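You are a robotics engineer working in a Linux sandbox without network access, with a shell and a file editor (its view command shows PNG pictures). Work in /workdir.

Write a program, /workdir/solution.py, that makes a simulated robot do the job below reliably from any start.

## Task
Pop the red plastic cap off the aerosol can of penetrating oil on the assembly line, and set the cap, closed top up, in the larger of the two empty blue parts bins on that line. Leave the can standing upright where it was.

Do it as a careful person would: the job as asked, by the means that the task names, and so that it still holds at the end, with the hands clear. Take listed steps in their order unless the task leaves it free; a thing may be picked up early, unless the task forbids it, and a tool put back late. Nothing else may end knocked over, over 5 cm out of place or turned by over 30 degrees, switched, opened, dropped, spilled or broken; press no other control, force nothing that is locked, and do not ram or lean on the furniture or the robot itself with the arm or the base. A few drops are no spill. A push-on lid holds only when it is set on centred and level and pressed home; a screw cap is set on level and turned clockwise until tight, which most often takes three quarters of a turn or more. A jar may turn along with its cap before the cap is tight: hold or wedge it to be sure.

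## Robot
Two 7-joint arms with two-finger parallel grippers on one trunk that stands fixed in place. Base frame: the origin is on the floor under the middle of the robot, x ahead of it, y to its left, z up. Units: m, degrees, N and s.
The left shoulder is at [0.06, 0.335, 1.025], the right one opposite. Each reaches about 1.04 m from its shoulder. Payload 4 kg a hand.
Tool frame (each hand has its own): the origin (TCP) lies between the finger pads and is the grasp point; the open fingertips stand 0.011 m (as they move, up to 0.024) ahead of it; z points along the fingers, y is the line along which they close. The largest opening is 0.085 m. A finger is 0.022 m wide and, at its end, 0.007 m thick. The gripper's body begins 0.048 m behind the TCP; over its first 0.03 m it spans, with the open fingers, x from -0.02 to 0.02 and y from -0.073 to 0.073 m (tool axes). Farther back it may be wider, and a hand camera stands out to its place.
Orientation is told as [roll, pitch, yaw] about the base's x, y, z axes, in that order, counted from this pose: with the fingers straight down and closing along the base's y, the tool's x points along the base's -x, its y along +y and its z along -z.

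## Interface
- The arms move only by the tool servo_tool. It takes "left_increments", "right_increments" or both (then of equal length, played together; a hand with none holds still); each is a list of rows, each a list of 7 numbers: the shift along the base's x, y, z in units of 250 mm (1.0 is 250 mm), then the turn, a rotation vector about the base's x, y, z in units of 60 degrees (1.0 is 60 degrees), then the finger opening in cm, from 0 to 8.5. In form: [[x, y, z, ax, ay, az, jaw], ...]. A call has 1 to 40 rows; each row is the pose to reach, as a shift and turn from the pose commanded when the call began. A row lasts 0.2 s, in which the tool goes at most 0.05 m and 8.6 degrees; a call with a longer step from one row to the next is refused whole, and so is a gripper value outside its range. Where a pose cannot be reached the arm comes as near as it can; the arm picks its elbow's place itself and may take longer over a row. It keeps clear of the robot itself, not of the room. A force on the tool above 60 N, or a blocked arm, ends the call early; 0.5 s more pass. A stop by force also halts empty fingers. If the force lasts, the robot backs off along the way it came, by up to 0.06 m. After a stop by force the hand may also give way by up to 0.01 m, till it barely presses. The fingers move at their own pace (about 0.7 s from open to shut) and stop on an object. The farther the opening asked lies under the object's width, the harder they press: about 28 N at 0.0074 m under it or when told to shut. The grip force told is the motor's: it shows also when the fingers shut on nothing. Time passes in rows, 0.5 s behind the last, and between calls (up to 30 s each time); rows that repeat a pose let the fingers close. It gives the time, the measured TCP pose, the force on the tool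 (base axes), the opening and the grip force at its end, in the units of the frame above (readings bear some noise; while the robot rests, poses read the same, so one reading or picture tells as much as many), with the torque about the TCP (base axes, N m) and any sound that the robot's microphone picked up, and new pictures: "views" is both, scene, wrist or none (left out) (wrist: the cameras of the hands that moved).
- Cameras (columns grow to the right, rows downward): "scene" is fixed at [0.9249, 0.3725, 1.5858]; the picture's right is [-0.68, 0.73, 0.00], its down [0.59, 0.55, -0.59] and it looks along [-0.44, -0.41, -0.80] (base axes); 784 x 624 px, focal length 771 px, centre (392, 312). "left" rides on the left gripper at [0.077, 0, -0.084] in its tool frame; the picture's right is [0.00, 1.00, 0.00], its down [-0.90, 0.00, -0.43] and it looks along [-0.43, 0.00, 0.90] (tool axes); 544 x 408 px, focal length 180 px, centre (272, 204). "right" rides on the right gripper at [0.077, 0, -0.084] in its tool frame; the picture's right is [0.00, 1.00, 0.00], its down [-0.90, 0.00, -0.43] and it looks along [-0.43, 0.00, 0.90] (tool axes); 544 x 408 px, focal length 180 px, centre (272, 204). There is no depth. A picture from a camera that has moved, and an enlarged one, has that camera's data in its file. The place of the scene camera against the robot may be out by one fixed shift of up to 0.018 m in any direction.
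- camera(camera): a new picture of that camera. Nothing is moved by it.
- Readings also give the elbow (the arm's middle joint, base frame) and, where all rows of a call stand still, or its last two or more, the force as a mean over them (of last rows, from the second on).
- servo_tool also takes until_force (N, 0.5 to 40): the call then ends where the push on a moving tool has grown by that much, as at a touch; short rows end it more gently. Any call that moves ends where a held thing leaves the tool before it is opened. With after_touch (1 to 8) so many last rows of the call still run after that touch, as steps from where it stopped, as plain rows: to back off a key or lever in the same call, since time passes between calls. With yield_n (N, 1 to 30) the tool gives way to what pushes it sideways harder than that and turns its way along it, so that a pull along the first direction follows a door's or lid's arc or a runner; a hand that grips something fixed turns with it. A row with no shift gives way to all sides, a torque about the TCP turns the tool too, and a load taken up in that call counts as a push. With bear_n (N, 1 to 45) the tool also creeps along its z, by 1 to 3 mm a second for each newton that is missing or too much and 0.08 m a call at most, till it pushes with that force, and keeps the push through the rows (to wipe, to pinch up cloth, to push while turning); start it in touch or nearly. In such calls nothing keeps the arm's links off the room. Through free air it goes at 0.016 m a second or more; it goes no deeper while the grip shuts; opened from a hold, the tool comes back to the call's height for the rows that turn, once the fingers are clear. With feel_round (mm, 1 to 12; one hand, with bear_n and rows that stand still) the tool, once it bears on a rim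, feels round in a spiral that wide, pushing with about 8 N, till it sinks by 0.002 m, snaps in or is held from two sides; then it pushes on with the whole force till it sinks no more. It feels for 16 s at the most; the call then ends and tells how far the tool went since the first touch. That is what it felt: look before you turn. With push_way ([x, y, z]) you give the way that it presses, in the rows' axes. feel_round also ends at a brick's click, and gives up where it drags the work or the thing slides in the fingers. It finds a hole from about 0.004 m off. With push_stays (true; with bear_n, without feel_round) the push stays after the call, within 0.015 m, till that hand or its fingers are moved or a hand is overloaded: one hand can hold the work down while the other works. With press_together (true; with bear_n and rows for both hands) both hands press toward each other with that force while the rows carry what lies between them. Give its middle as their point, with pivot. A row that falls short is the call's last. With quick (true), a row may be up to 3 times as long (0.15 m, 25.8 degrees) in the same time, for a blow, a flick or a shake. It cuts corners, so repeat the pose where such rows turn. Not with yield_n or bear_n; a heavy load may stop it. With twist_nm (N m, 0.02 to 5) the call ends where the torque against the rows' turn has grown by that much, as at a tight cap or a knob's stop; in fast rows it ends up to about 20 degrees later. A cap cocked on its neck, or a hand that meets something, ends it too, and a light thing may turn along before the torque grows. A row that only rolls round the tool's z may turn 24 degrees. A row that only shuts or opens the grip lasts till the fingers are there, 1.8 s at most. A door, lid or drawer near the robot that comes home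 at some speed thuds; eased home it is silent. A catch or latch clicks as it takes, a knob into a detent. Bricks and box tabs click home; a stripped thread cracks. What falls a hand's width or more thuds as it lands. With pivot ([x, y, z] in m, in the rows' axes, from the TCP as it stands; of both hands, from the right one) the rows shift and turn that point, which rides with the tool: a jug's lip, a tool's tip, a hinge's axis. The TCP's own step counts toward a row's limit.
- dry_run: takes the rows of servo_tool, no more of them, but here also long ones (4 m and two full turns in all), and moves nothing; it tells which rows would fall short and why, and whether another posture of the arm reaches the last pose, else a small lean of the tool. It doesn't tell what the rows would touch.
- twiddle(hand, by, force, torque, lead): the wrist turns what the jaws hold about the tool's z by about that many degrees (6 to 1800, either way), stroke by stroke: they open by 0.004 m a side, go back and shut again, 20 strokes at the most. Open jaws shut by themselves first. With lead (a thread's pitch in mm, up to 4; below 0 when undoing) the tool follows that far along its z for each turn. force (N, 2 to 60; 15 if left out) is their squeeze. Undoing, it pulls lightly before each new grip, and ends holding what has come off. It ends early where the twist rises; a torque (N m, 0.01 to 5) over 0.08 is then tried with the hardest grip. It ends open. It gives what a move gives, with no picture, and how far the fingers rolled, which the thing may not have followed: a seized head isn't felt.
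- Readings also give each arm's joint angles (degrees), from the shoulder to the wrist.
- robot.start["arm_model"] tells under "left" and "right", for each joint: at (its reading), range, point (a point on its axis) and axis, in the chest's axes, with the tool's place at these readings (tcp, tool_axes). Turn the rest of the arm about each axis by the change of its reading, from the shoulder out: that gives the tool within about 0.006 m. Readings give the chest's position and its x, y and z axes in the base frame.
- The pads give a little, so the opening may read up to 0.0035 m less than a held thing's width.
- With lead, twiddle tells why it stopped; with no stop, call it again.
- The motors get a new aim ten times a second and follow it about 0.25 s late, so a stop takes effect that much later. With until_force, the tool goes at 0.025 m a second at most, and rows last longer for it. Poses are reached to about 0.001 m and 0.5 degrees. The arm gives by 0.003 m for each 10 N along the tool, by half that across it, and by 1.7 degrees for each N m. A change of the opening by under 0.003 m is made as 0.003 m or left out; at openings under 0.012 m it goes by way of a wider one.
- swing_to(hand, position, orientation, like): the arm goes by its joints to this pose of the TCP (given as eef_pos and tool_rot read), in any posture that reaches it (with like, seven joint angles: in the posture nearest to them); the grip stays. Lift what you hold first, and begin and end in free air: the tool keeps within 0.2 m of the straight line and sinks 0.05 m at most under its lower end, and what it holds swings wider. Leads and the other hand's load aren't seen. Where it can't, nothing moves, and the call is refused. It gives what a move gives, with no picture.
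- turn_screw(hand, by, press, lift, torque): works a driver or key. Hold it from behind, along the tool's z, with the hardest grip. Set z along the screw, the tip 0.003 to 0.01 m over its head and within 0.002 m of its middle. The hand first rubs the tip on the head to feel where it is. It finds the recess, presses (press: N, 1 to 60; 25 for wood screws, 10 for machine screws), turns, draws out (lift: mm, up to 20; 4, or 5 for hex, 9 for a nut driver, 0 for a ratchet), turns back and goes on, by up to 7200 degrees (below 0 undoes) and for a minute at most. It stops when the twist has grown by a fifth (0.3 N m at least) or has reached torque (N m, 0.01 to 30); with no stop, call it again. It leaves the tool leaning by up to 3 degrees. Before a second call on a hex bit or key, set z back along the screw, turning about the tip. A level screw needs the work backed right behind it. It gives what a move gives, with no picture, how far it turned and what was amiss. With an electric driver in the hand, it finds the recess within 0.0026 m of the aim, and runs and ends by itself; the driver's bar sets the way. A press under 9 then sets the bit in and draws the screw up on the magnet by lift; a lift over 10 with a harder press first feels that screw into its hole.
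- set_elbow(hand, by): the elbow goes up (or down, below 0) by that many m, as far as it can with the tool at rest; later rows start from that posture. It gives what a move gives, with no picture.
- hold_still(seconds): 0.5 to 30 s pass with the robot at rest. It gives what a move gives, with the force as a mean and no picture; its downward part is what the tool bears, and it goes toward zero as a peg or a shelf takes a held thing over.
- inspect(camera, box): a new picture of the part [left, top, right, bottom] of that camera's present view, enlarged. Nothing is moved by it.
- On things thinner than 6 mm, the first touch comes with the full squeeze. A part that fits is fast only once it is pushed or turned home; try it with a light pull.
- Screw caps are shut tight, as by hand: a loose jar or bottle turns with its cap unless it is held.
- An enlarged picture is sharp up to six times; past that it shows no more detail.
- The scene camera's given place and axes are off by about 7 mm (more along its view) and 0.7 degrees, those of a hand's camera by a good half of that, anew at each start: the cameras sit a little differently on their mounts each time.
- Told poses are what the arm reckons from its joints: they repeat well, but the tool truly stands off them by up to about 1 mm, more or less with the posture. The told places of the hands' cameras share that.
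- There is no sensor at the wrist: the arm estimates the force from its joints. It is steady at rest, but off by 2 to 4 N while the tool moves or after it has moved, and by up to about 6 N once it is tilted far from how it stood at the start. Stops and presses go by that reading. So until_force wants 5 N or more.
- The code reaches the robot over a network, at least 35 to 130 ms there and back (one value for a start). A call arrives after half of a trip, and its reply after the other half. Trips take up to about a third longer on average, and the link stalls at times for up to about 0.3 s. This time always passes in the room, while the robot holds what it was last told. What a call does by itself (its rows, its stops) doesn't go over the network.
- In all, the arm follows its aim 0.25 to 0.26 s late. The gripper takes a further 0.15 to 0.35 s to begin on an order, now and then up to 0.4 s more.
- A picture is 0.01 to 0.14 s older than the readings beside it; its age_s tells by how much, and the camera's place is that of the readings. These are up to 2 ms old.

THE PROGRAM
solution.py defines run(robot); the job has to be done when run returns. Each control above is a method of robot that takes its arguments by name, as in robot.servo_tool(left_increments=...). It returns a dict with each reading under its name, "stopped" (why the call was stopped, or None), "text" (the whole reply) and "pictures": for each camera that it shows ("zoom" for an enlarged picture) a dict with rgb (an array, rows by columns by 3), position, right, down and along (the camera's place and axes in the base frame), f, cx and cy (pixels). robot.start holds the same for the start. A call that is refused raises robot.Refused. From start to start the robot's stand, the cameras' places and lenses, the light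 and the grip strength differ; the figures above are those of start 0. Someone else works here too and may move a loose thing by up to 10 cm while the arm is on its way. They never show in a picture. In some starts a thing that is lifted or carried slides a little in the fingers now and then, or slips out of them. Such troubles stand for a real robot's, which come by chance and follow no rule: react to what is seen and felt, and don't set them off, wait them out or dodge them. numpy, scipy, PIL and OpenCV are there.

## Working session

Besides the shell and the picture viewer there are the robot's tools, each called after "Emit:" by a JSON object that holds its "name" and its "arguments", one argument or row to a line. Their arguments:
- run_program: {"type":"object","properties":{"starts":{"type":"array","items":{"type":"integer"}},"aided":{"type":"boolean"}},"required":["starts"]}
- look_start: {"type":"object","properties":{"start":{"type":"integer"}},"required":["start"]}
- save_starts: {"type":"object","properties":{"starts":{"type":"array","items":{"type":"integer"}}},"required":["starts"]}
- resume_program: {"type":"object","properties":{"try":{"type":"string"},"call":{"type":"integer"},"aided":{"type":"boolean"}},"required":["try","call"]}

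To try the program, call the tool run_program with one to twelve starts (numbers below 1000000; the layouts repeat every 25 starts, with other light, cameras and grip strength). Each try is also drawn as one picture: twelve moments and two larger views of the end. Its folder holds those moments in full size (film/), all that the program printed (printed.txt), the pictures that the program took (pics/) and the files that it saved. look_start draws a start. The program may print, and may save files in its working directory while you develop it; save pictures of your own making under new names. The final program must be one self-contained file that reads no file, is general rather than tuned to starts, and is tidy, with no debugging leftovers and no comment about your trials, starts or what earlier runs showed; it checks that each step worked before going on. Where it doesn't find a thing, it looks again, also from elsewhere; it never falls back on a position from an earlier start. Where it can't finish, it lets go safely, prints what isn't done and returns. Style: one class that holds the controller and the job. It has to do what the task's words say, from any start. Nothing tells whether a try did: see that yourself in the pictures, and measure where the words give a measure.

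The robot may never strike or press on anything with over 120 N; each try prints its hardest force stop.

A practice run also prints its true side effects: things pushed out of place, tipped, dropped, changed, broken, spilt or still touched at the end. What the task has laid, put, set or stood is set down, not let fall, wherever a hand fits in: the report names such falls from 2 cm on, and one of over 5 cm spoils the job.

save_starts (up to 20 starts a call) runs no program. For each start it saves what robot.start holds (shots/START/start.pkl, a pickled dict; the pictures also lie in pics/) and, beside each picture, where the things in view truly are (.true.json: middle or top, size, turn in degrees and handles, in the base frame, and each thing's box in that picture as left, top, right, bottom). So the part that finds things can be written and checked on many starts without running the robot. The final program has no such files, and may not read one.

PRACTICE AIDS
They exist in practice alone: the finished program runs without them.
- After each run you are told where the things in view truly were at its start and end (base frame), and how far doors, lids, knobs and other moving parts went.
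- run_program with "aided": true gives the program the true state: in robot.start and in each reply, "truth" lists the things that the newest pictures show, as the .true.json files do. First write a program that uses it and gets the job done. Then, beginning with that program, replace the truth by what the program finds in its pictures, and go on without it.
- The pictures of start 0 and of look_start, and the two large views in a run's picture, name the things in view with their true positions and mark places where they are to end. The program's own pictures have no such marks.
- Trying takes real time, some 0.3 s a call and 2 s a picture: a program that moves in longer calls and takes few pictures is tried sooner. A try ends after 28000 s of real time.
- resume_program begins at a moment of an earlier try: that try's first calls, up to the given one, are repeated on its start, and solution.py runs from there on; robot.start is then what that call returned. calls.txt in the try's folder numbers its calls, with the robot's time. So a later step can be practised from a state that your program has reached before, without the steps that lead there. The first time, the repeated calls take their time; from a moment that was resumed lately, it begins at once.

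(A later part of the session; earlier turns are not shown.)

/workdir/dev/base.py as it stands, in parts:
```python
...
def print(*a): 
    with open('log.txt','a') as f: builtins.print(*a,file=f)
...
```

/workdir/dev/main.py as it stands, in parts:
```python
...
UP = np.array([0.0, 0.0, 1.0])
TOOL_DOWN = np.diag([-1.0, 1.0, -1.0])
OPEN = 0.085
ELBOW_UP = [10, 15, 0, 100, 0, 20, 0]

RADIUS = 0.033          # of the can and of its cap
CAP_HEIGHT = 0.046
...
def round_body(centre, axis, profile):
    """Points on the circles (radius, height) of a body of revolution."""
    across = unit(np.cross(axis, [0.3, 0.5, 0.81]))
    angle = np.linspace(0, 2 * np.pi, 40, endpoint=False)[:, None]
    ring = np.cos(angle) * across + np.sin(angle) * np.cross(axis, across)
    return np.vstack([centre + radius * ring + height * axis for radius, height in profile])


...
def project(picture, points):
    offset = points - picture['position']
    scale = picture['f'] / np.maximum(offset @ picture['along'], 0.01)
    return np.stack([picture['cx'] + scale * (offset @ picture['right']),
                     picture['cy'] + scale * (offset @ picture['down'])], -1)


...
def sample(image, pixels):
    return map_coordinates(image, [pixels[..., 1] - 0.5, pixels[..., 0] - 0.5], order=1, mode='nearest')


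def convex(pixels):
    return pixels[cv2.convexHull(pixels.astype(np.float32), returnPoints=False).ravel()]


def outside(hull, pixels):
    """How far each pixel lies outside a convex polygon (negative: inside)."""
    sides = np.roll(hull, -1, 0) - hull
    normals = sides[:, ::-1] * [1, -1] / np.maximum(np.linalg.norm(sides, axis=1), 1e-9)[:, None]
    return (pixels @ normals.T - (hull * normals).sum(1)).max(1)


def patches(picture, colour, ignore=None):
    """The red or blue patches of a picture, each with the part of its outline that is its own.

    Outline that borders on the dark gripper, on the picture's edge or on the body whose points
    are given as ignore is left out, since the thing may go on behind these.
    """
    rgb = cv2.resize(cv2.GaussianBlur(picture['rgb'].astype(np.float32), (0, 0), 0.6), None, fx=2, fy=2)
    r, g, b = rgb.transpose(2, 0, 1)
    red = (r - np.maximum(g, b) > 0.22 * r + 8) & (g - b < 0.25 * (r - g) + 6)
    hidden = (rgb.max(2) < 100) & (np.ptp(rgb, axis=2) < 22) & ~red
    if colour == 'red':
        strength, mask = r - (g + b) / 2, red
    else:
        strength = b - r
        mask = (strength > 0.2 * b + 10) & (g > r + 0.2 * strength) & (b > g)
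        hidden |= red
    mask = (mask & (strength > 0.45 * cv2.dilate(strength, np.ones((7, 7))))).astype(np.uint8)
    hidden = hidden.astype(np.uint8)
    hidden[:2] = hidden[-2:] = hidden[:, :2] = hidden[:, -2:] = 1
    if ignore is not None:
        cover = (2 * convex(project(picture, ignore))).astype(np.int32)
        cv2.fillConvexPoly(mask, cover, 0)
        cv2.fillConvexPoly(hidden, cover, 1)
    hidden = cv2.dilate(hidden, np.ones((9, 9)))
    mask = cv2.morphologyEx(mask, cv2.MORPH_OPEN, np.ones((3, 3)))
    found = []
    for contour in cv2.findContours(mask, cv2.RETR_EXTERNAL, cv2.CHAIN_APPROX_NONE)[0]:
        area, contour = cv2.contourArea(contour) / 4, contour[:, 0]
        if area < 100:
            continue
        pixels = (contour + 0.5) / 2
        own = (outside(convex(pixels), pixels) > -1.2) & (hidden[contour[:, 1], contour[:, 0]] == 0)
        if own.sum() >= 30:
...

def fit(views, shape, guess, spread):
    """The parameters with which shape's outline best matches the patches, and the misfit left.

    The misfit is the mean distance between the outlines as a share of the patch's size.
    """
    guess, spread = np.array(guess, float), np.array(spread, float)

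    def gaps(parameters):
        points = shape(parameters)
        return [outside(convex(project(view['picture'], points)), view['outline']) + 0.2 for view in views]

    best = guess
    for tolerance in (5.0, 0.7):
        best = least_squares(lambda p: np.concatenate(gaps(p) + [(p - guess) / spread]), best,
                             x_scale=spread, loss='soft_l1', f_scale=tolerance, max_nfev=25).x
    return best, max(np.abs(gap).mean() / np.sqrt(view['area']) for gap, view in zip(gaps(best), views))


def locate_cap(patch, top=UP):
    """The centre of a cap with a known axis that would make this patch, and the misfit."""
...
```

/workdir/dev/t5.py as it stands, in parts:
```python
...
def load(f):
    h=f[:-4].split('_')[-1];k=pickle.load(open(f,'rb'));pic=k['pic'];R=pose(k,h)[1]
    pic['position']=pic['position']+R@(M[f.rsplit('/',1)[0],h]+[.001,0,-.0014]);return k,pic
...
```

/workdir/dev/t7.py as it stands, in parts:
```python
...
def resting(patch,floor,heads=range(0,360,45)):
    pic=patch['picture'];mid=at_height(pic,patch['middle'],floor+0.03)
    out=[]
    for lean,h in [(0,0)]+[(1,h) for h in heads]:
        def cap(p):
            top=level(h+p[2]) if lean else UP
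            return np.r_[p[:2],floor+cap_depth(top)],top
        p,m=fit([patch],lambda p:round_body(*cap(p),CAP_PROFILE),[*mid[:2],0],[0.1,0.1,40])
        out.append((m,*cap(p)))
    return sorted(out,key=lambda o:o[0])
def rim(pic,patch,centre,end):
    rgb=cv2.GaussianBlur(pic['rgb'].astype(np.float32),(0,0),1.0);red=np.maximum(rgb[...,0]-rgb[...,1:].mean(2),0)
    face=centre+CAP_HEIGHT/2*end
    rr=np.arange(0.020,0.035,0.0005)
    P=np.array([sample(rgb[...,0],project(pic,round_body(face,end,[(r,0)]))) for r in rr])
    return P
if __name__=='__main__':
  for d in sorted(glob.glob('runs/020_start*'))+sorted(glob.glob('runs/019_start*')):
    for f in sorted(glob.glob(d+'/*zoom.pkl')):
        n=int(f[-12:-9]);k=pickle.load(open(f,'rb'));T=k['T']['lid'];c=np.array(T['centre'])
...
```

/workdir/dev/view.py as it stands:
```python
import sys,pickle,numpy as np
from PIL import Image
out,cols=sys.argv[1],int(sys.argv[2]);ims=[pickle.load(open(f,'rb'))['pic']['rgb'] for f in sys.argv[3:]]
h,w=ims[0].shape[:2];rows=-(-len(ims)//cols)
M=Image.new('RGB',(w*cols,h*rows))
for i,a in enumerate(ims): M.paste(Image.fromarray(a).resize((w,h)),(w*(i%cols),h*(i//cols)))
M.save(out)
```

View /tmp/a.png

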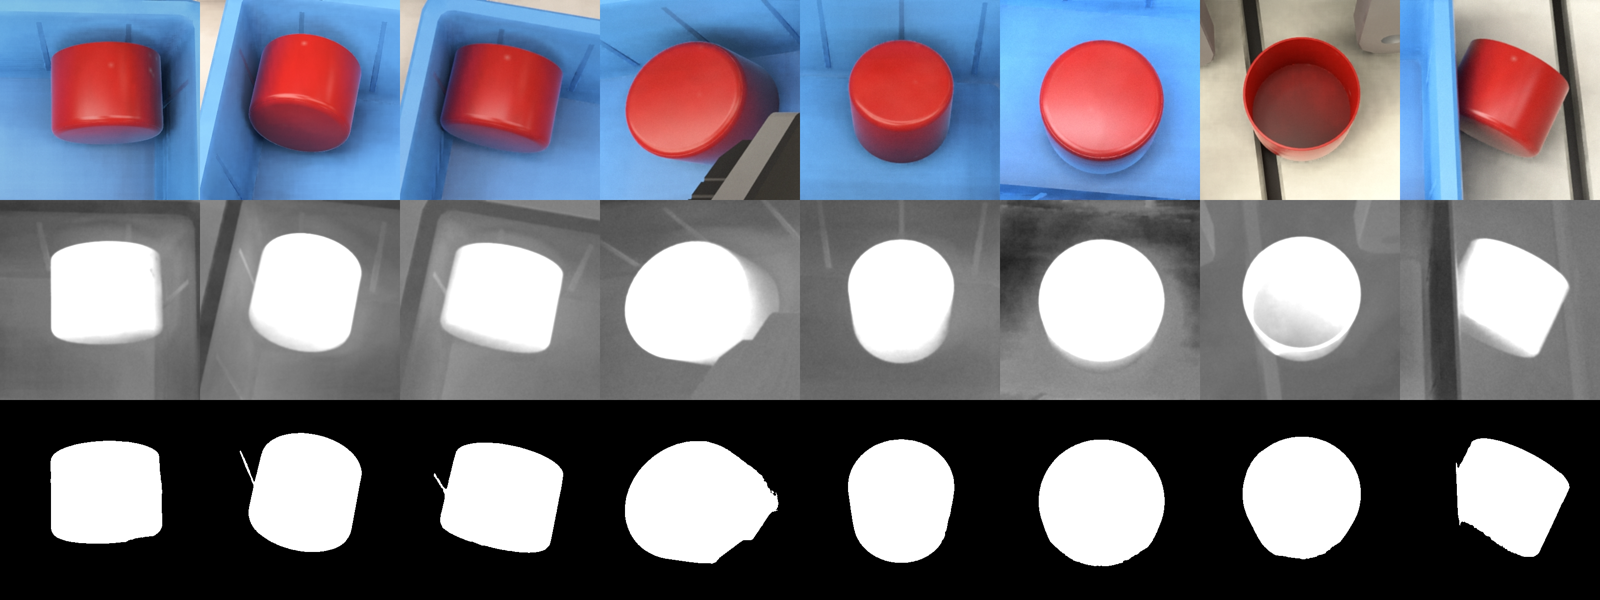

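```bash
cd /workdir && cp dev/main.py dev/main_v1.py && python - <<'E'
s=open('dev/main.py').read()
old=s[s.index("    red = (r - np.maximum(g, b)"):s.index("    mask = (mask & (strength")]
new='''    red = (r - np.maximum(g, b) > 0.22 * r + 8) & (g - b < 0.25 * (r - g) + 6)
    hidden = (rgb.max(2) < 100) & (np.ptp(rgb, axis=2) < 22) & ~red
    if colour == 'red':
        # Nought for grey and for the bins' blue, both of which the glossy cap mirrors.
        strength = r - 1.8 * g + 0.8 * b
        mask = (strength > 0.08 * rgb.max(2) + 14) & (cv2.dilate(red.astype(np.uint8), np.ones((61, 61))) > 0)
    else:
        strength = b - r
        mask = (strength > 0.2 * b + 10) & (g > r + 0.2 * strength) & (b > g)
        hidden |= red
'''
s=s.replace(old,new)
s=s.replace("cv2.MORPH_OPEN, np.ones((3, 3)))","cv2.MORPH_OPEN, cv2.getStructuringElement(cv2.MORPH_ELLIPSE, (SPUR, SPUR)))")
s=s.replace("OPEN = 0.085\n","OPEN = 0.085\nSPUR = 7\n")
s=s.replace("def fit(views, shape, guess, spread):","def fit(views, shape, guess, spread, inner=1.0):")
s=s.replace("""        return [outside(convex(project(view['picture'], points)), view['outline']) + 0.2 for view in views]
""","""        out = [outside(convex(project(view['picture'], points)), view['outline']) + 0.2 for view in views]
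        return [np.maximum(o, inner * o) for o in out]
""")
open('dev/main.py','w').write(s)
E
cat > dev/t8.py <<'E'
import sys,glob,pickle,importlib,numpy as np;sys.path.insert(0,'dev')
from multiprocessing import Pool
import main,main_v1
def one(f):
    k=pickle.load(open(f,'rb'));T=k['T'].get('lid');pic=k['pic']
    if T is None or T['centre'][2]!=0.933 or k['can'] is None: return None
    c=np.array(T['centre']);out=[]
    for m in (main_v1,main):
        best=None
        for p in m.patches(pic,'red')[:6]:
            cc,mis=m.locate_cap(p)
            if np.linalg.norm(cc-c)<0.04: best=np.r_[(cc-c)*1e3,mis*1e3,p['whole']];break
        out.append(best if best is not None else np.full(5,np.nan))
    v=pic['position']-c
    return f,np.linalg.norm(v),np.degrees(np.arcsin(v[2]/np.linalg.norm(v))),np.array(out)
if __name__=='__main__':
    F=sorted(f for r in sys.argv[1:] for f in glob.glob(f'runs/{r}_start*/0*t.pkl'))
    R=[r for r in Pool(8).map(one,F) if r]
    G={}
    for f,d,e,o in R: G.setdefault((f[-8:-4],round(d/0.05)*0.05,round(e/10)*10),[]).append(o)
    np.set_printoptions(precision=1,suppress=True,linewidth=200)
    for key in sorted(G):
        a=np.array(G[key]);print(key[0],'%.2f'%key[1],key[2],len(a),*[f"| nan{np.isnan(a[:,i,0]).sum()} {np.nanmean(a[:,i,:4],0)} sd{np.nanstd(a[:,i,:3],0)} mx{np.nanmax(a[:,i,3]):.0f}" for i in (0,1)])
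E
nproc; python dev/t8.py 019 020 2>/dev/null
sed -i 's/\[0.1,0.1,40\])/[0.1,0.1,40],0.3)/' dev/t7.py; python dev/t7.py | cut -c5-
```

```text
2
ight 0.10 0 1 | nan0 [-1.4  1.   1.8  3.6] sd[0. 0. 0.] mx4 | nan0 [-2.   0.6  2.   3.4] sd[0. 0. 0.] mx3
ight 0.15 0 9 | nan0 [-0.3  0.4  0.1  4.9] sd[0.6 0.8 0.5] mx6 | nan0 [-1.   0.   0.3  4.1] sd[0.7 0.9 0.6] mx6
ight 0.15 10 5 | nan0 [0.1 0.1 0.3 3.8] sd[1.1 0.6 0.8] mx5 | nan0 [-0.8 -0.4  0.2  3.6] sd[0.5 0.3 0.8] mx5
ight 0.20 10 30 | nan0 [-1.2 -0.6  0.9  4.3] sd[1.1 1.2 0.9] mx6 | nan0 [-2.1 -1.   1.1  4. ] sd[1.1 1.1 0.9] mx5
ight 0.45 30 7 | nan0 [-1.4  0.7 -0.8  6.4] sd[2.2 3.3 2.6] mx9 | nan0 [-0.8  1.5 -1.4  5.8] sd[1.5 1.9 1.2] mx8
ight 0.45 40 5 | nan0 [ 0.9  1.3 -0.7  7.2] sd[1.3 1.6 0.9] mx9 | nan0 [ 0.9  2.1 -1.1  8.1] sd[0.9 1.  0.9] mx10
ight 0.50 30 3 | nan0 [-1.4  0.4  0.6  6. ] sd[3.1 2.3 4.3] mx7 | nan0 [-0.6  1.1  0.1  5.1] sd[2.5 2.8 4.2] mx6
left 0.10 90 1 | nan0 [ 0.  -1.   0.5  1.7] sd[0. 0. 0.] mx2 | nan0 [-0.  -0.9  0.3  1.6] sd[0. 0. 0.] mx2
left 0.15 70 1 | nan0 [-0.1 -1.   1.2  3.6] sd[0. 0. 0.] mx4 | nan0 [-0.2 -1.   0.8  3.1] sd[0. 0. 0.] mx3
left 0.15 80 12 | nan0 [-0.3 -0.5 -0.6  2.4] sd[0.4 0.5 0.7] mx3 | nan0 [-0.4 -0.4 -0.9  2.5] sd[0.4 0.5 0.8] mx3
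left 0.15 90 4 | nan0 [-0.4 -0.5 -0.4  1.7] sd[0.6 0.1 0.5] mx2 | nan0 [-0.4 -0.5 -0.6  1.7] sd[0.6 0.1 0.6] mx2
left 0.20 80 12 | nan0 [-0.1 -0.7 -0.   2.7] sd[0.5 0.4 1.1] mx4 | nan0 [ 0.  -0.6 -0.8  2.6] sd[0.5 0.4 0.9] mx3
left 0.20 90 1 | nan0 [-0.2 -0.2 -0.2  2.4] sd[0. 0. 0.] mx2 | nan0 [-0.  -0.1 -1.7  2.6] sd[0. 0. 0.] mx3
left 0.25 70 12 | nan0 [ 1.1 -1.  -2.8  4.7] sd[0.7 0.5 1.2] mx6 | nan0 [ 0.6 -0.8 -2.7  3.7] sd[0.6 0.5 1.5] mx4
left 0.25 80 33 | nan0 [ 1.6 -0.9 -3.2  6.2] sd[0.7 0.5 1.9] mx8 | nan0 [ 1.6 -0.8 -4.   4.4] sd[0.6 0.5 1.3] mx5
left 0.40 40 12 | nan0 [ 1.4 -0.8 -0.7  7.9] sd[1.7 1.7 2.3] mx9 | nan0 [ 0.9 -1.1 -0.4  6.8] sd[2.  1.6 1.9] mx9
left 0.45 40 3 | nan0 [-1.9  1.6  2.2  5.8] sd[1.  1.1 2.4] mx6 | nan0 [-0.1  0.   0.7  5.3] sd[1.3 0.8 2.6] mx5
start0 17 tilt 90 yaw 93.0 | w0.62 m6.0 flip7.3 oth10.3 e[ 4 -1] h-177 v0.22 | w0.86 m6.1 flip7.2 oth15.0 e[ 4 -2] h-175 v0.21
start0 19 tilt 90 yaw 93.0 | w0.76 m2.9 flip3.4 oth22.7 e[ 4 -1] h-177 v0.26 | w0.77 m2.7 flip4.5 oth33.1 e[ 3 -2] h-177 v0.26
start0 21 tilt 90 yaw 93.0 | w0.65 m2.6 flip2.9 oth10.8 e[ 3 -1] h-177 v0.26 | w0.67 m8.2 flip9.5 oth15.3 e[ 2 -2] h-177 v0.25
start0 23 tilt 90 yaw 93.0 | w0.67 m4.9 flip7.0 oth15.1 e[ 6 -1] h-179 v0.55 | w0.90 m4.3 flip5.0 oth22.6 e[ 5 -2] h-177 v0.54
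start1 17 tilt 90 yaw -57.0 | w0.81 m3.4 flip4.0 oth23.8 e[0 0] h34 v-0.03 | w0.77 m2.3 flip4.1 oth23.0 e[0 0] h34 v-0.04
start1 19 tilt 90 yaw -57.0 | w0.94 m4.2 flip4.7 oth17.7 e[-1  0] h34 v-0.29 | w0.87 m2.8 flip4.4 oth19.6 e[-1  0] h34 v-0.29
start1 21 tilt 90 yaw -57.0 | w0.86 m2.6 flip3.5 oth19.9 e[-1  0] h32 v-0.55 | w0.84 m2.0 flip3.9 oth23.7 e[-2  0] h33 v-0.55
start1 23 tilt 90 yaw -57.0 | w0.89 m3.9 flip4.2 oth9.4 e[0 1] h34 v-0.42 | w0.86 m2.0 flip3.7 oth9.5 e[-1  1] h34 v-0.42
start13 17 tilt 90 yaw -100.0 | w1.00 m7.0 flip8.2 oth32.2 e[ 1 -1] h168 v0.29 | w0.78 m3.7 flip5.7 oth33.8 e[ 1 -1] h169 v0.28
start13 19 tilt 90 yaw -100.0 | w1.00 m8.0 flip9.3 oth34.2 e[ 1 -1] h169 v0.26 | w0.79 m3.3 flip5.0 oth34.6 e[ 0 -1] h169 v0.25
start13 21 tilt 90 yaw -100.0 | w0.97 m7.5 flip8.2 oth16.7 e[ 1 -1] h170 v0.15 | w0.96 m2.0 flip2.9 oth17.5 e[0 0] h169 v0.14
start13 23 tilt 90 yaw -100.0 | w1.00 m8.8 flip9.2 oth28.3 e[1 0] h168 v0.52 | w0.87 m3.1 flip4.6 oth25.4 e[ 0 -1] h169 v0.52
start15 17 tilt 90 yaw -92.0 | w1.00 m12.8 flip14.7 oth39.4 e[1 0] h177 v0.27 | w0.65 m2.8 flip4.7 oth38.3 e[0 0] h177 v0.27
start15 19 tilt 90 yaw -92.0 | w1.00 m13.8 flip15.4 oth39.1 e[1 0] h177 v0.26 | w0.68 m3.7 flip5.6 oth37.7 e[0 0] h177 v0.26
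start15 21 tilt 90 yaw -92.0 | w1.00 m10.3 flip11.0 oth13.7 e[ 2 -1] h-99 v0.51 | w0.85 m4.3 flip5.5 oth12.8 e[1 0] h177 v0.21
start15 23 tilt 90 yaw -92.0 | w1.00 m10.7 flip12.1 oth29.0 e[1 0] h178 v0.54 | w0.86 m4.9 flip6.0 oth22.3 e[1 0] h177 v0.54
start17 17 tilt 0 yaw 139.0 | w0.79 m8.5 flip0.0 oth19.9 e[2 0] UP v0.93 | w0.77 m3.2 flip0.0 oth16.9 e[2 0] UP v0.93
start17 19 tilt 0 yaw 139.0 | w1.00 m12.2 flip0.0 oth29.4 e[ 2 -1] UP v0.97 | w1.00 m3.3 flip0.0 oth24.7 e[2 0] UP v0.97
start17 21 tilt 0 yaw 139.0 | w0.70 m6.9 flip0.0 oth7.2 e[0 1] UP v0.86 | w0.81 m7.2 flip0.0 oth10.2 e[0 1] UP v0.86
start17 23 tilt 0 yaw 139.0 | w1.00 m7.7 flip0.0 oth11.2 e[2 3] UP v0.85 | w0.95 m4.4 flip0.0 oth7.1 e[1 0] UP v0.85
start3 17 tilt 89 yaw 2.0 | w0.86 m2.6 flip3.3 oth15.2 e[ 3 -1] h-91 v-0.46 | w0.65 m1.5 flip2.1 oth13.6 e[2 1] h91 v0.47
start3 19 tilt 89 yaw 2.0 | w0.93 m3.2 flip3.3 oth22.4 e[ 1 -1] h-88 v-0.03 | w0.85 m1.7 flip2.7 oth27.5 e[ 1 -1] h-89 v-0.02
start3 21 tilt 89 yaw 2.0 | w0.64 m16.0 flip16.4 oth16.1 e[0 0] h-86 v0.42 | w0.47 m2.4 flip4.1 oth11.2 e[ 0 -1] h-89 v0.43
start3 23 tilt 89 yaw 2.0 | w0.92 m3.9 flip4.3 oth22.9 e[2 0] h-88 v-0.08 | w0.85 m1.5 flip2.0 oth23.1 e[2 0] h-89 v-0.06
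start4 18 tilt 90 yaw -92.0 | w1.00 m6.7 flip8.1 oth34.4 e[ 2 -2] h177 v0.27 | w0.66 m2.7 flip4.9 oth37.5 e[ 2 -2] h177 v0.27
start4 20 tilt 90 yaw -92.0 | w1.00 m6.0 flip7.8 oth33.2 e[ 2 -2] h178 v0.27 | w0.66 m3.2 flip5.0 oth36.1 e[ 2 -2] h177 v0.27
start4 22 tilt 90 yaw -92.0 | w1.00 m7.4 flip9.5 oth11.1 e[ 3 -3] h179 v0.23 | w0.87 m3.2 flip4.4 oth13.1 e[ 2 -2] h178 v0.21
start4 24 tilt 90 yaw -92.0 | w0.93 m7.7 flip9.0 oth24.2 e[ 3 -1] h177 v0.54 | w0.84 m4.7 flip5.1 oth22.5 e[ 3 -2] h177 v0.54
start5 17 tilt 90 yaw -119.0 | w0.76 m40.1 flip40.4 oth45.0 e[ 4 -8] h-129 v-0.21 | w0.77 m35.4 flip36.1 oth36.6 e[ 5 -6] h-121 v-0.27
start5 19 tilt 90 yaw -119.0 | w0.64 m10.2 flip10.7 oth19.7 e[ 2 -2] h-27 v-0.25 | w0.65 m8.4 flip9.3 oth19.6 e[ 1 -1] h152 v0.24
start5 21 tilt 90 yaw -119.0 | w0.50 m5.0 flip6.1 oth17.5 e[2 2] h148 v-0.03 | w0.35 m1.1 flip4.6 oth21.2 e[-1  0] h151 v-0.00
start5 23 tilt 90 yaw -119.0 | w0.54 m7.8 flip9.6 oth9.0 e[ 1 -1] h151 v0.48 | w0.50 m5.7 flip7.6 oth12.0 e[2 0] h152 v0.49
start6 17 tilt 90 yaw -102.0 | w0.87 m4.8 flip5.6 oth25.8 e[ 1 -2] h165 v0.31 | w0.67 m3.2 flip5.6 oth28.8 e[ 0 -2] h167 v0.30
start6 19 tilt 90 yaw -102.0 | w1.00 m5.2 flip6.7 oth32.0 e[ 1 -2] h167 v0.26 | w0.79 m3.3 flip5.1 oth34.0 e[ 0 -2] h167 v0.26
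start6 21 tilt 90 yaw -102.0 | w0.96 m4.9 flip5.1 oth18.9 e[ 1 -2] h167 v0.13 | w0.96 m2.1 flip3.1 oth18.1 e[ 1 -2] h167 v0.13
start6 23 tilt 90 yaw -102.0 | w1.00 m5.4 flip5.7 oth24.7 e[ 1 -2] h167 v0.51 | w0.89 m3.6 flip5.0 oth25.7 e[ 0 -2] h167 v0.52
start9 17 tilt 180 yaw 149.0 | w0.93 m6.5 flip0.0 oth12.3 e[ 3 -3] UP v0.85 | w0.78 m7.3 flip0.0 oth8.0 e[ 2 -3] UP v0.85
start9 19 tilt 180 yaw 149.0 | w0.92 m11.8 flip0.0 oth25.9 e[3 0] UP v0.97 | w0.86 m9.4 flip0.0 oth25.7 e[3 0] UP v0.97
start9 21 tilt 180 yaw 149.0 | w0.72 m13.4 flip14.6 oth14.2 e[-2  0] h42 v-0.45 | w0.65 m11.9 flip13.4 oth12.4 e[ 2 -1] h83 v-0.44
start9 23 tilt 180 yaw 149.0 | w0.91 m9.4 flip0.0 oth12.2 e[5 0] UP v0.85 | w0.89 m6.8 flip0.0 oth12.6 e[4 0] UP v0.85
start3 19 tilt 0 yaw 21.0 | w1.00 m7.9 flip0.0 oth19.8 e[ 2 -1] UP v0.96 | w0.98 m4.4 flip0.0 oth17.3 e[ 1 -1] UP v0.97
start7 19 tilt 0 yaw 19.0 | w1.00 m6.3 flip0.0 oth21.7 e[ 0 -1] UP v0.97 | w0.98 m4.1 flip0.0 oth17.8 e[-2 -1] UP v0.97
start8 22 tilt 0 yaw 16.0 | w1.00 m11.7 flip0.0 oth26.6 e[1 0] UP v0.97 | w0.95 m4.8 flip0.0 oth18.9 e[0 0] UP v0.97
```

```bash
cd /workdir && cat > dev/t9.py <<'E'
import sys,glob,pickle;sys.path.insert(0,'dev')
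from t7 import *
def holl(pic,centre):
    def ring(a,b): return np.array([sample(pic['rgb'][...,0].astype(float),project(pic,round_body(centre,UP,[(r,CAP_HEIGHT/2)]))) for r in np.linspace(a,b,15)])
    inner=ring(0,0.027);rim=ring(0.027,0.0315)
    return np.median(inner),np.median(rim.max(0)),np.percentile(inner,[10,90])
for d in sorted(glob.glob('runs/020_start*'))+sorted(glob.glob('runs/019_start*')):
    for f in sorted(glob.glob(d+'/*zoom.pkl')):
        k=pickle.load(open(f,'rb'));T=k['T']['lid'];c=np.array(T['centre'])
        if abs(c[2]-0.81)>0.02 or 10<T['tilt']<170: continue
        pic=k['pic'];p=patches(pic,'red')[0];floor=k['can'][2]+(0.003 if c[2]==0.806 else 0)
        m,cc,top=resting(p,floor,[])[0]
        print(f[5:],T['tilt'],holl(pic,cc))
E
python dev/t9.py; python dev/view.py /tmp/a.png 3 runs/020_start9/017_zoom.pkl runs/020_start9/019_zoom.pkl runs/020_start9/023_zoom.pkl runs/019_start3/019_zoom.pkl runs/019_start7/019_zoom.pkl runs/020_start17/019_zoom.pkl
```

```text
020_start17/017_zoom.pkl 0 (np.float64(205.02389577265527), np.float64(189.0159165179872), array([185.30531506, 213.33035379]))
020_start17/019_zoom.pkl 0 (np.float64(196.2708082425902), np.float64(191.24542801657788), array([178.30683346, 207.1532961 ]))
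020_start17/021_zoom.pkl 0 (np.float64(216.91099236816478), np.float64(214.52780941700306), array([200.48493311, 229.10188634]))
020_start17/023_zoom.pkl 0 (np.float64(210.65570575504796), np.float64(208.76310295842146), array([196.33322073, 215.99683415]))
020_start9/017_zoom.pkl 180 (np.float64(117.0), np.float64(193.02611559727103), array([100.05684008, 136.89491165]))
020_start9/019_zoom.pkl 180 (np.float64(128.28628408082002), np.float64(190.26416883623978), array([108.57834118, 138.9321812 ]))
020_start9/021_zoom.pkl 180 (np.float64(83.52792714606593), np.float64(189.5707085892057), array([ 73.42059087, 113.61253682]))
020_start9/023_zoom.pkl 180 (np.float64(115.64162116112043), np.float64(199.02275713665807), array([ 84.        , 141.79734432]))
019_start3/019_zoom.pkl 0 (np.float64(237.23900334305085), np.float64(238.28657431592092), array([231.18503435, 248.10500771]))
019_start7/019_zoom.pkl 0 (np.float64(201.20884353552566), np.float64(203.08054881689543), array([195.83143975, 209.78875474]))
019_start8/022_zoom.pkl 0 (np.float64(244.81863061243604), np.float64(240.94307250926744), array([235.71406545, 254.14165749]))
```

View /tmp/a.png

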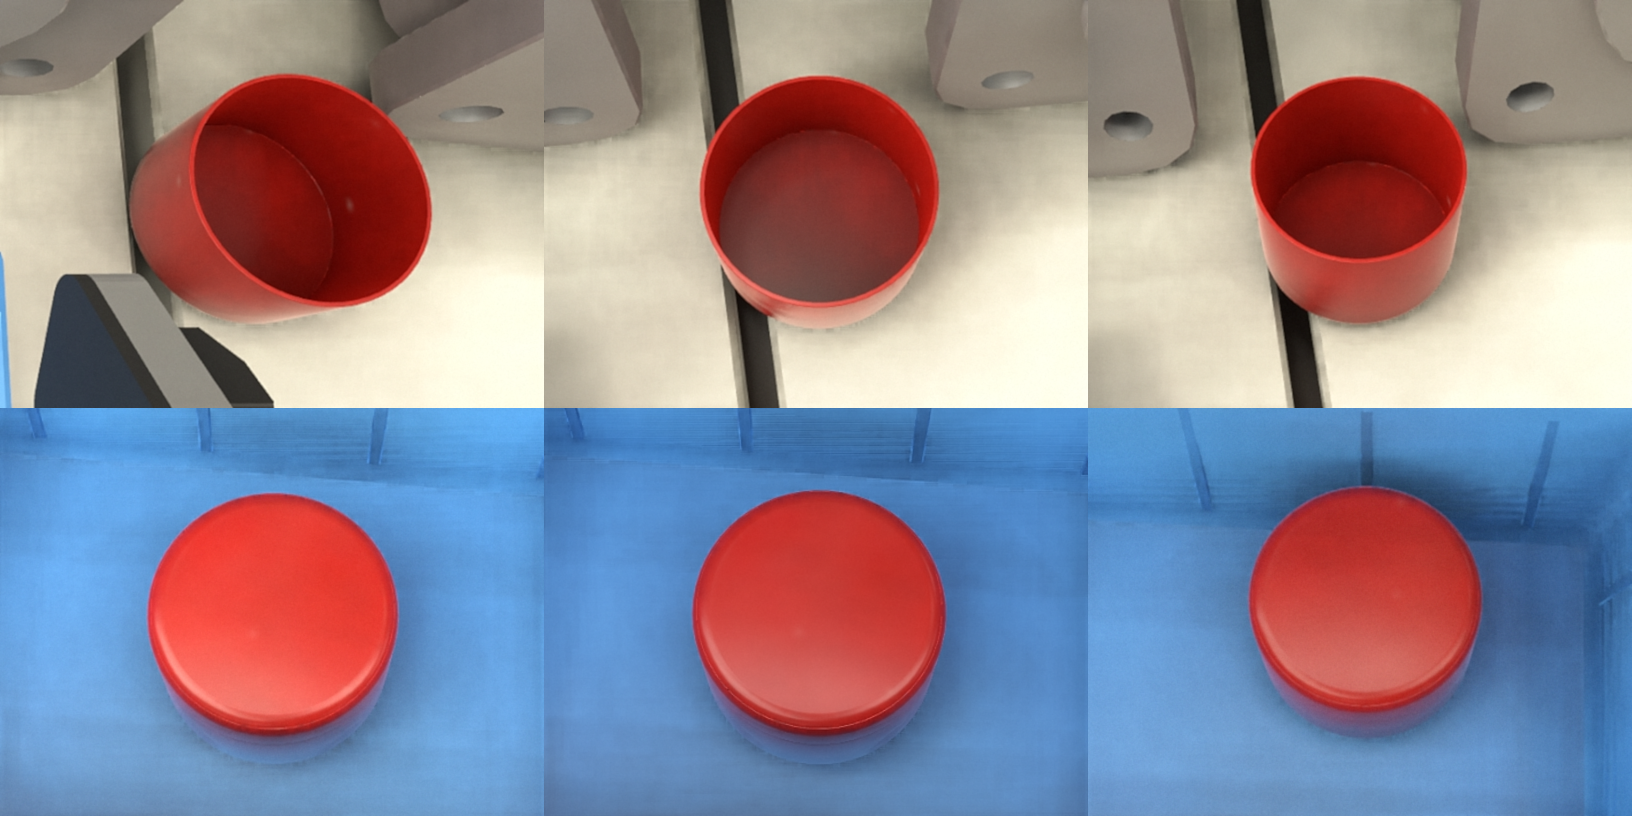

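```bash
cd /workdir && ls -d runs/*_start10 runs/*_start35; for d in $(ls -d runs/*_start10 runs/*_start35); do grep -h -i -E "stop|left the|thud|slip" $d/*.txt | cut -c1-420 | head -5; done; python - <<'E'
import pickle,numpy as np
d=pickle.load(open('runs/017_start17/a_survey_left.pkl','rb'))
m=d['state']['arm_model']['left'];P=np.array(m['point']);print(P.round(3),np.linalg.norm(np.diff(P[1::2],axis=0),axis=1),np.linalg.norm(m['tcp']-P[5]),m['range'])
E
```

```text
runs/008_start10
runs/014_start10
runs/015_start10
runs/016_start35
[u1] t=3.0 stop=None []
[u2] t=6.5 stop=None []
[pre] t=9.1 stop=None []
[in] t=11.7 stop=None []
[grip] t=14.1 stop=None []
[u1] t=3.0 stop=None []
[u2] t=6.3 stop=None []
[pre] t=9.0 stop=None []
[in] t=11.4 stop=None []
[grip] t=13.8 stop=None []
[swing] t=9.1 stop=None []
[swing] t=16.8 stop=None []
[pre] t=19.5 stop=None []
[in] t=21.0 stop=None []
[in] t=22.8 stop=None []
[swing] t=8.9 stop=None []
[swing] t=16.5 stop=None []
[pre] t=19.1 stop=None []
[in] t=20.6 stop=None []
[in] t=22.3 stop=None []
[[ 0.06   0.33  -0.128]
 [ 0.058  0.335  0.   ]
 [ 0.112  0.367  0.201]
 [ 0.164  0.388  0.404]
 [ 0.329  0.261  0.398]
 [ 0.415  0.198  0.394]
 [ 0.415  0.198  0.226]] [0.42077896 0.31450421] 0.3095002100160838 [[-175.0, 175.0], [-126.0, 126.0], [-175.0, 175.0], [2.0, 145.0], [-175.0, 175.0], [-117.0, 117.0], [-175.0, 175.0]]
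```

```bash
cd /workdir && for d in runs/015_start10 runs/016_start35; do cat $d/*.txt | grep -v "stop=None" | grep "stop=" -A1 | cut -c1-400 | head -6; done
```

```text
[over] t=36.9 stop=stopped in row 7 (left hand): the held thing left the tool; the commanded pose is now the measured one ['heard: thud', 'stopped in row 7 (left hand): the held thing left the tool; the commanded pose is now the measured one']
     L [0.9461, 0.2504, 0.9932] [-0.2, 44.1, 176.1] F[-2.4, -0.7, 0.1] T[0.14, -0.09, 0.25] w0.0143 g1.0 q[5.5, 59.1, 0.1, 35.4, 1.8, 41.4, -2.6]
--
[down] t=44.2 stop=stopped in row 8 (left hand): the force on the tool changed by as much as was asked; the commanded pose now lies on the row's line, as far along as the tool got ["stopped in row 8 (left hand): the force on the tool changed by as much as was asked; the commanded pose now lies on the row's line, as far along as the tool got"]
     L [1.0025, 0.4086, 0.8188] [-0.2, 43.8, -176.0] F[-1.0, -0.2, -0.3] T[-0.09, -0.2, 0.32] w0.0 g21.7 q[-4.1, 83.7, 10.8, 11.3, -12.9, 41.4, 3.2]
[over] t=41.5 stop=stopped in row 9 (left hand): the held thing left the tool; the commanded pose is now the measured one ['heard: thud', 'stopped in row 9 (left hand): the held thing left the tool; the commanded pose is now the measured one']
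     L [0.9483, 0.2978, 0.9914] [0.0, 44.2, -179.8] F[-0.2, 0.8, 2.4] T[-0.06, 0.1, -0.12] w0.0 g20.5 q[3.2, 58.8, 1.9, 36.4, 0.7, 40.6, -3.4]
--
[down] t=48.1 stop=stopped in row 9 (left hand): the force on the tool changed by as much as was asked; the commanded pose now lies on the row's line, as far along as the tool got ["stopped in row 9 (left hand): the force on the tool changed by as much as was asked; the commanded pose now lies on the row's line, as far along as the tool got"]
     L [1.0021, 0.4087, 0.8202] [0.0, 44.0, -176.0] F[0.0, -1.5, -0.8] T[0.2, -0.18, 0.13] w0.0 g20.3 q[-5.1, 83.1, 0.4, 12.8, -1.6, 40.1, 1.8]
```

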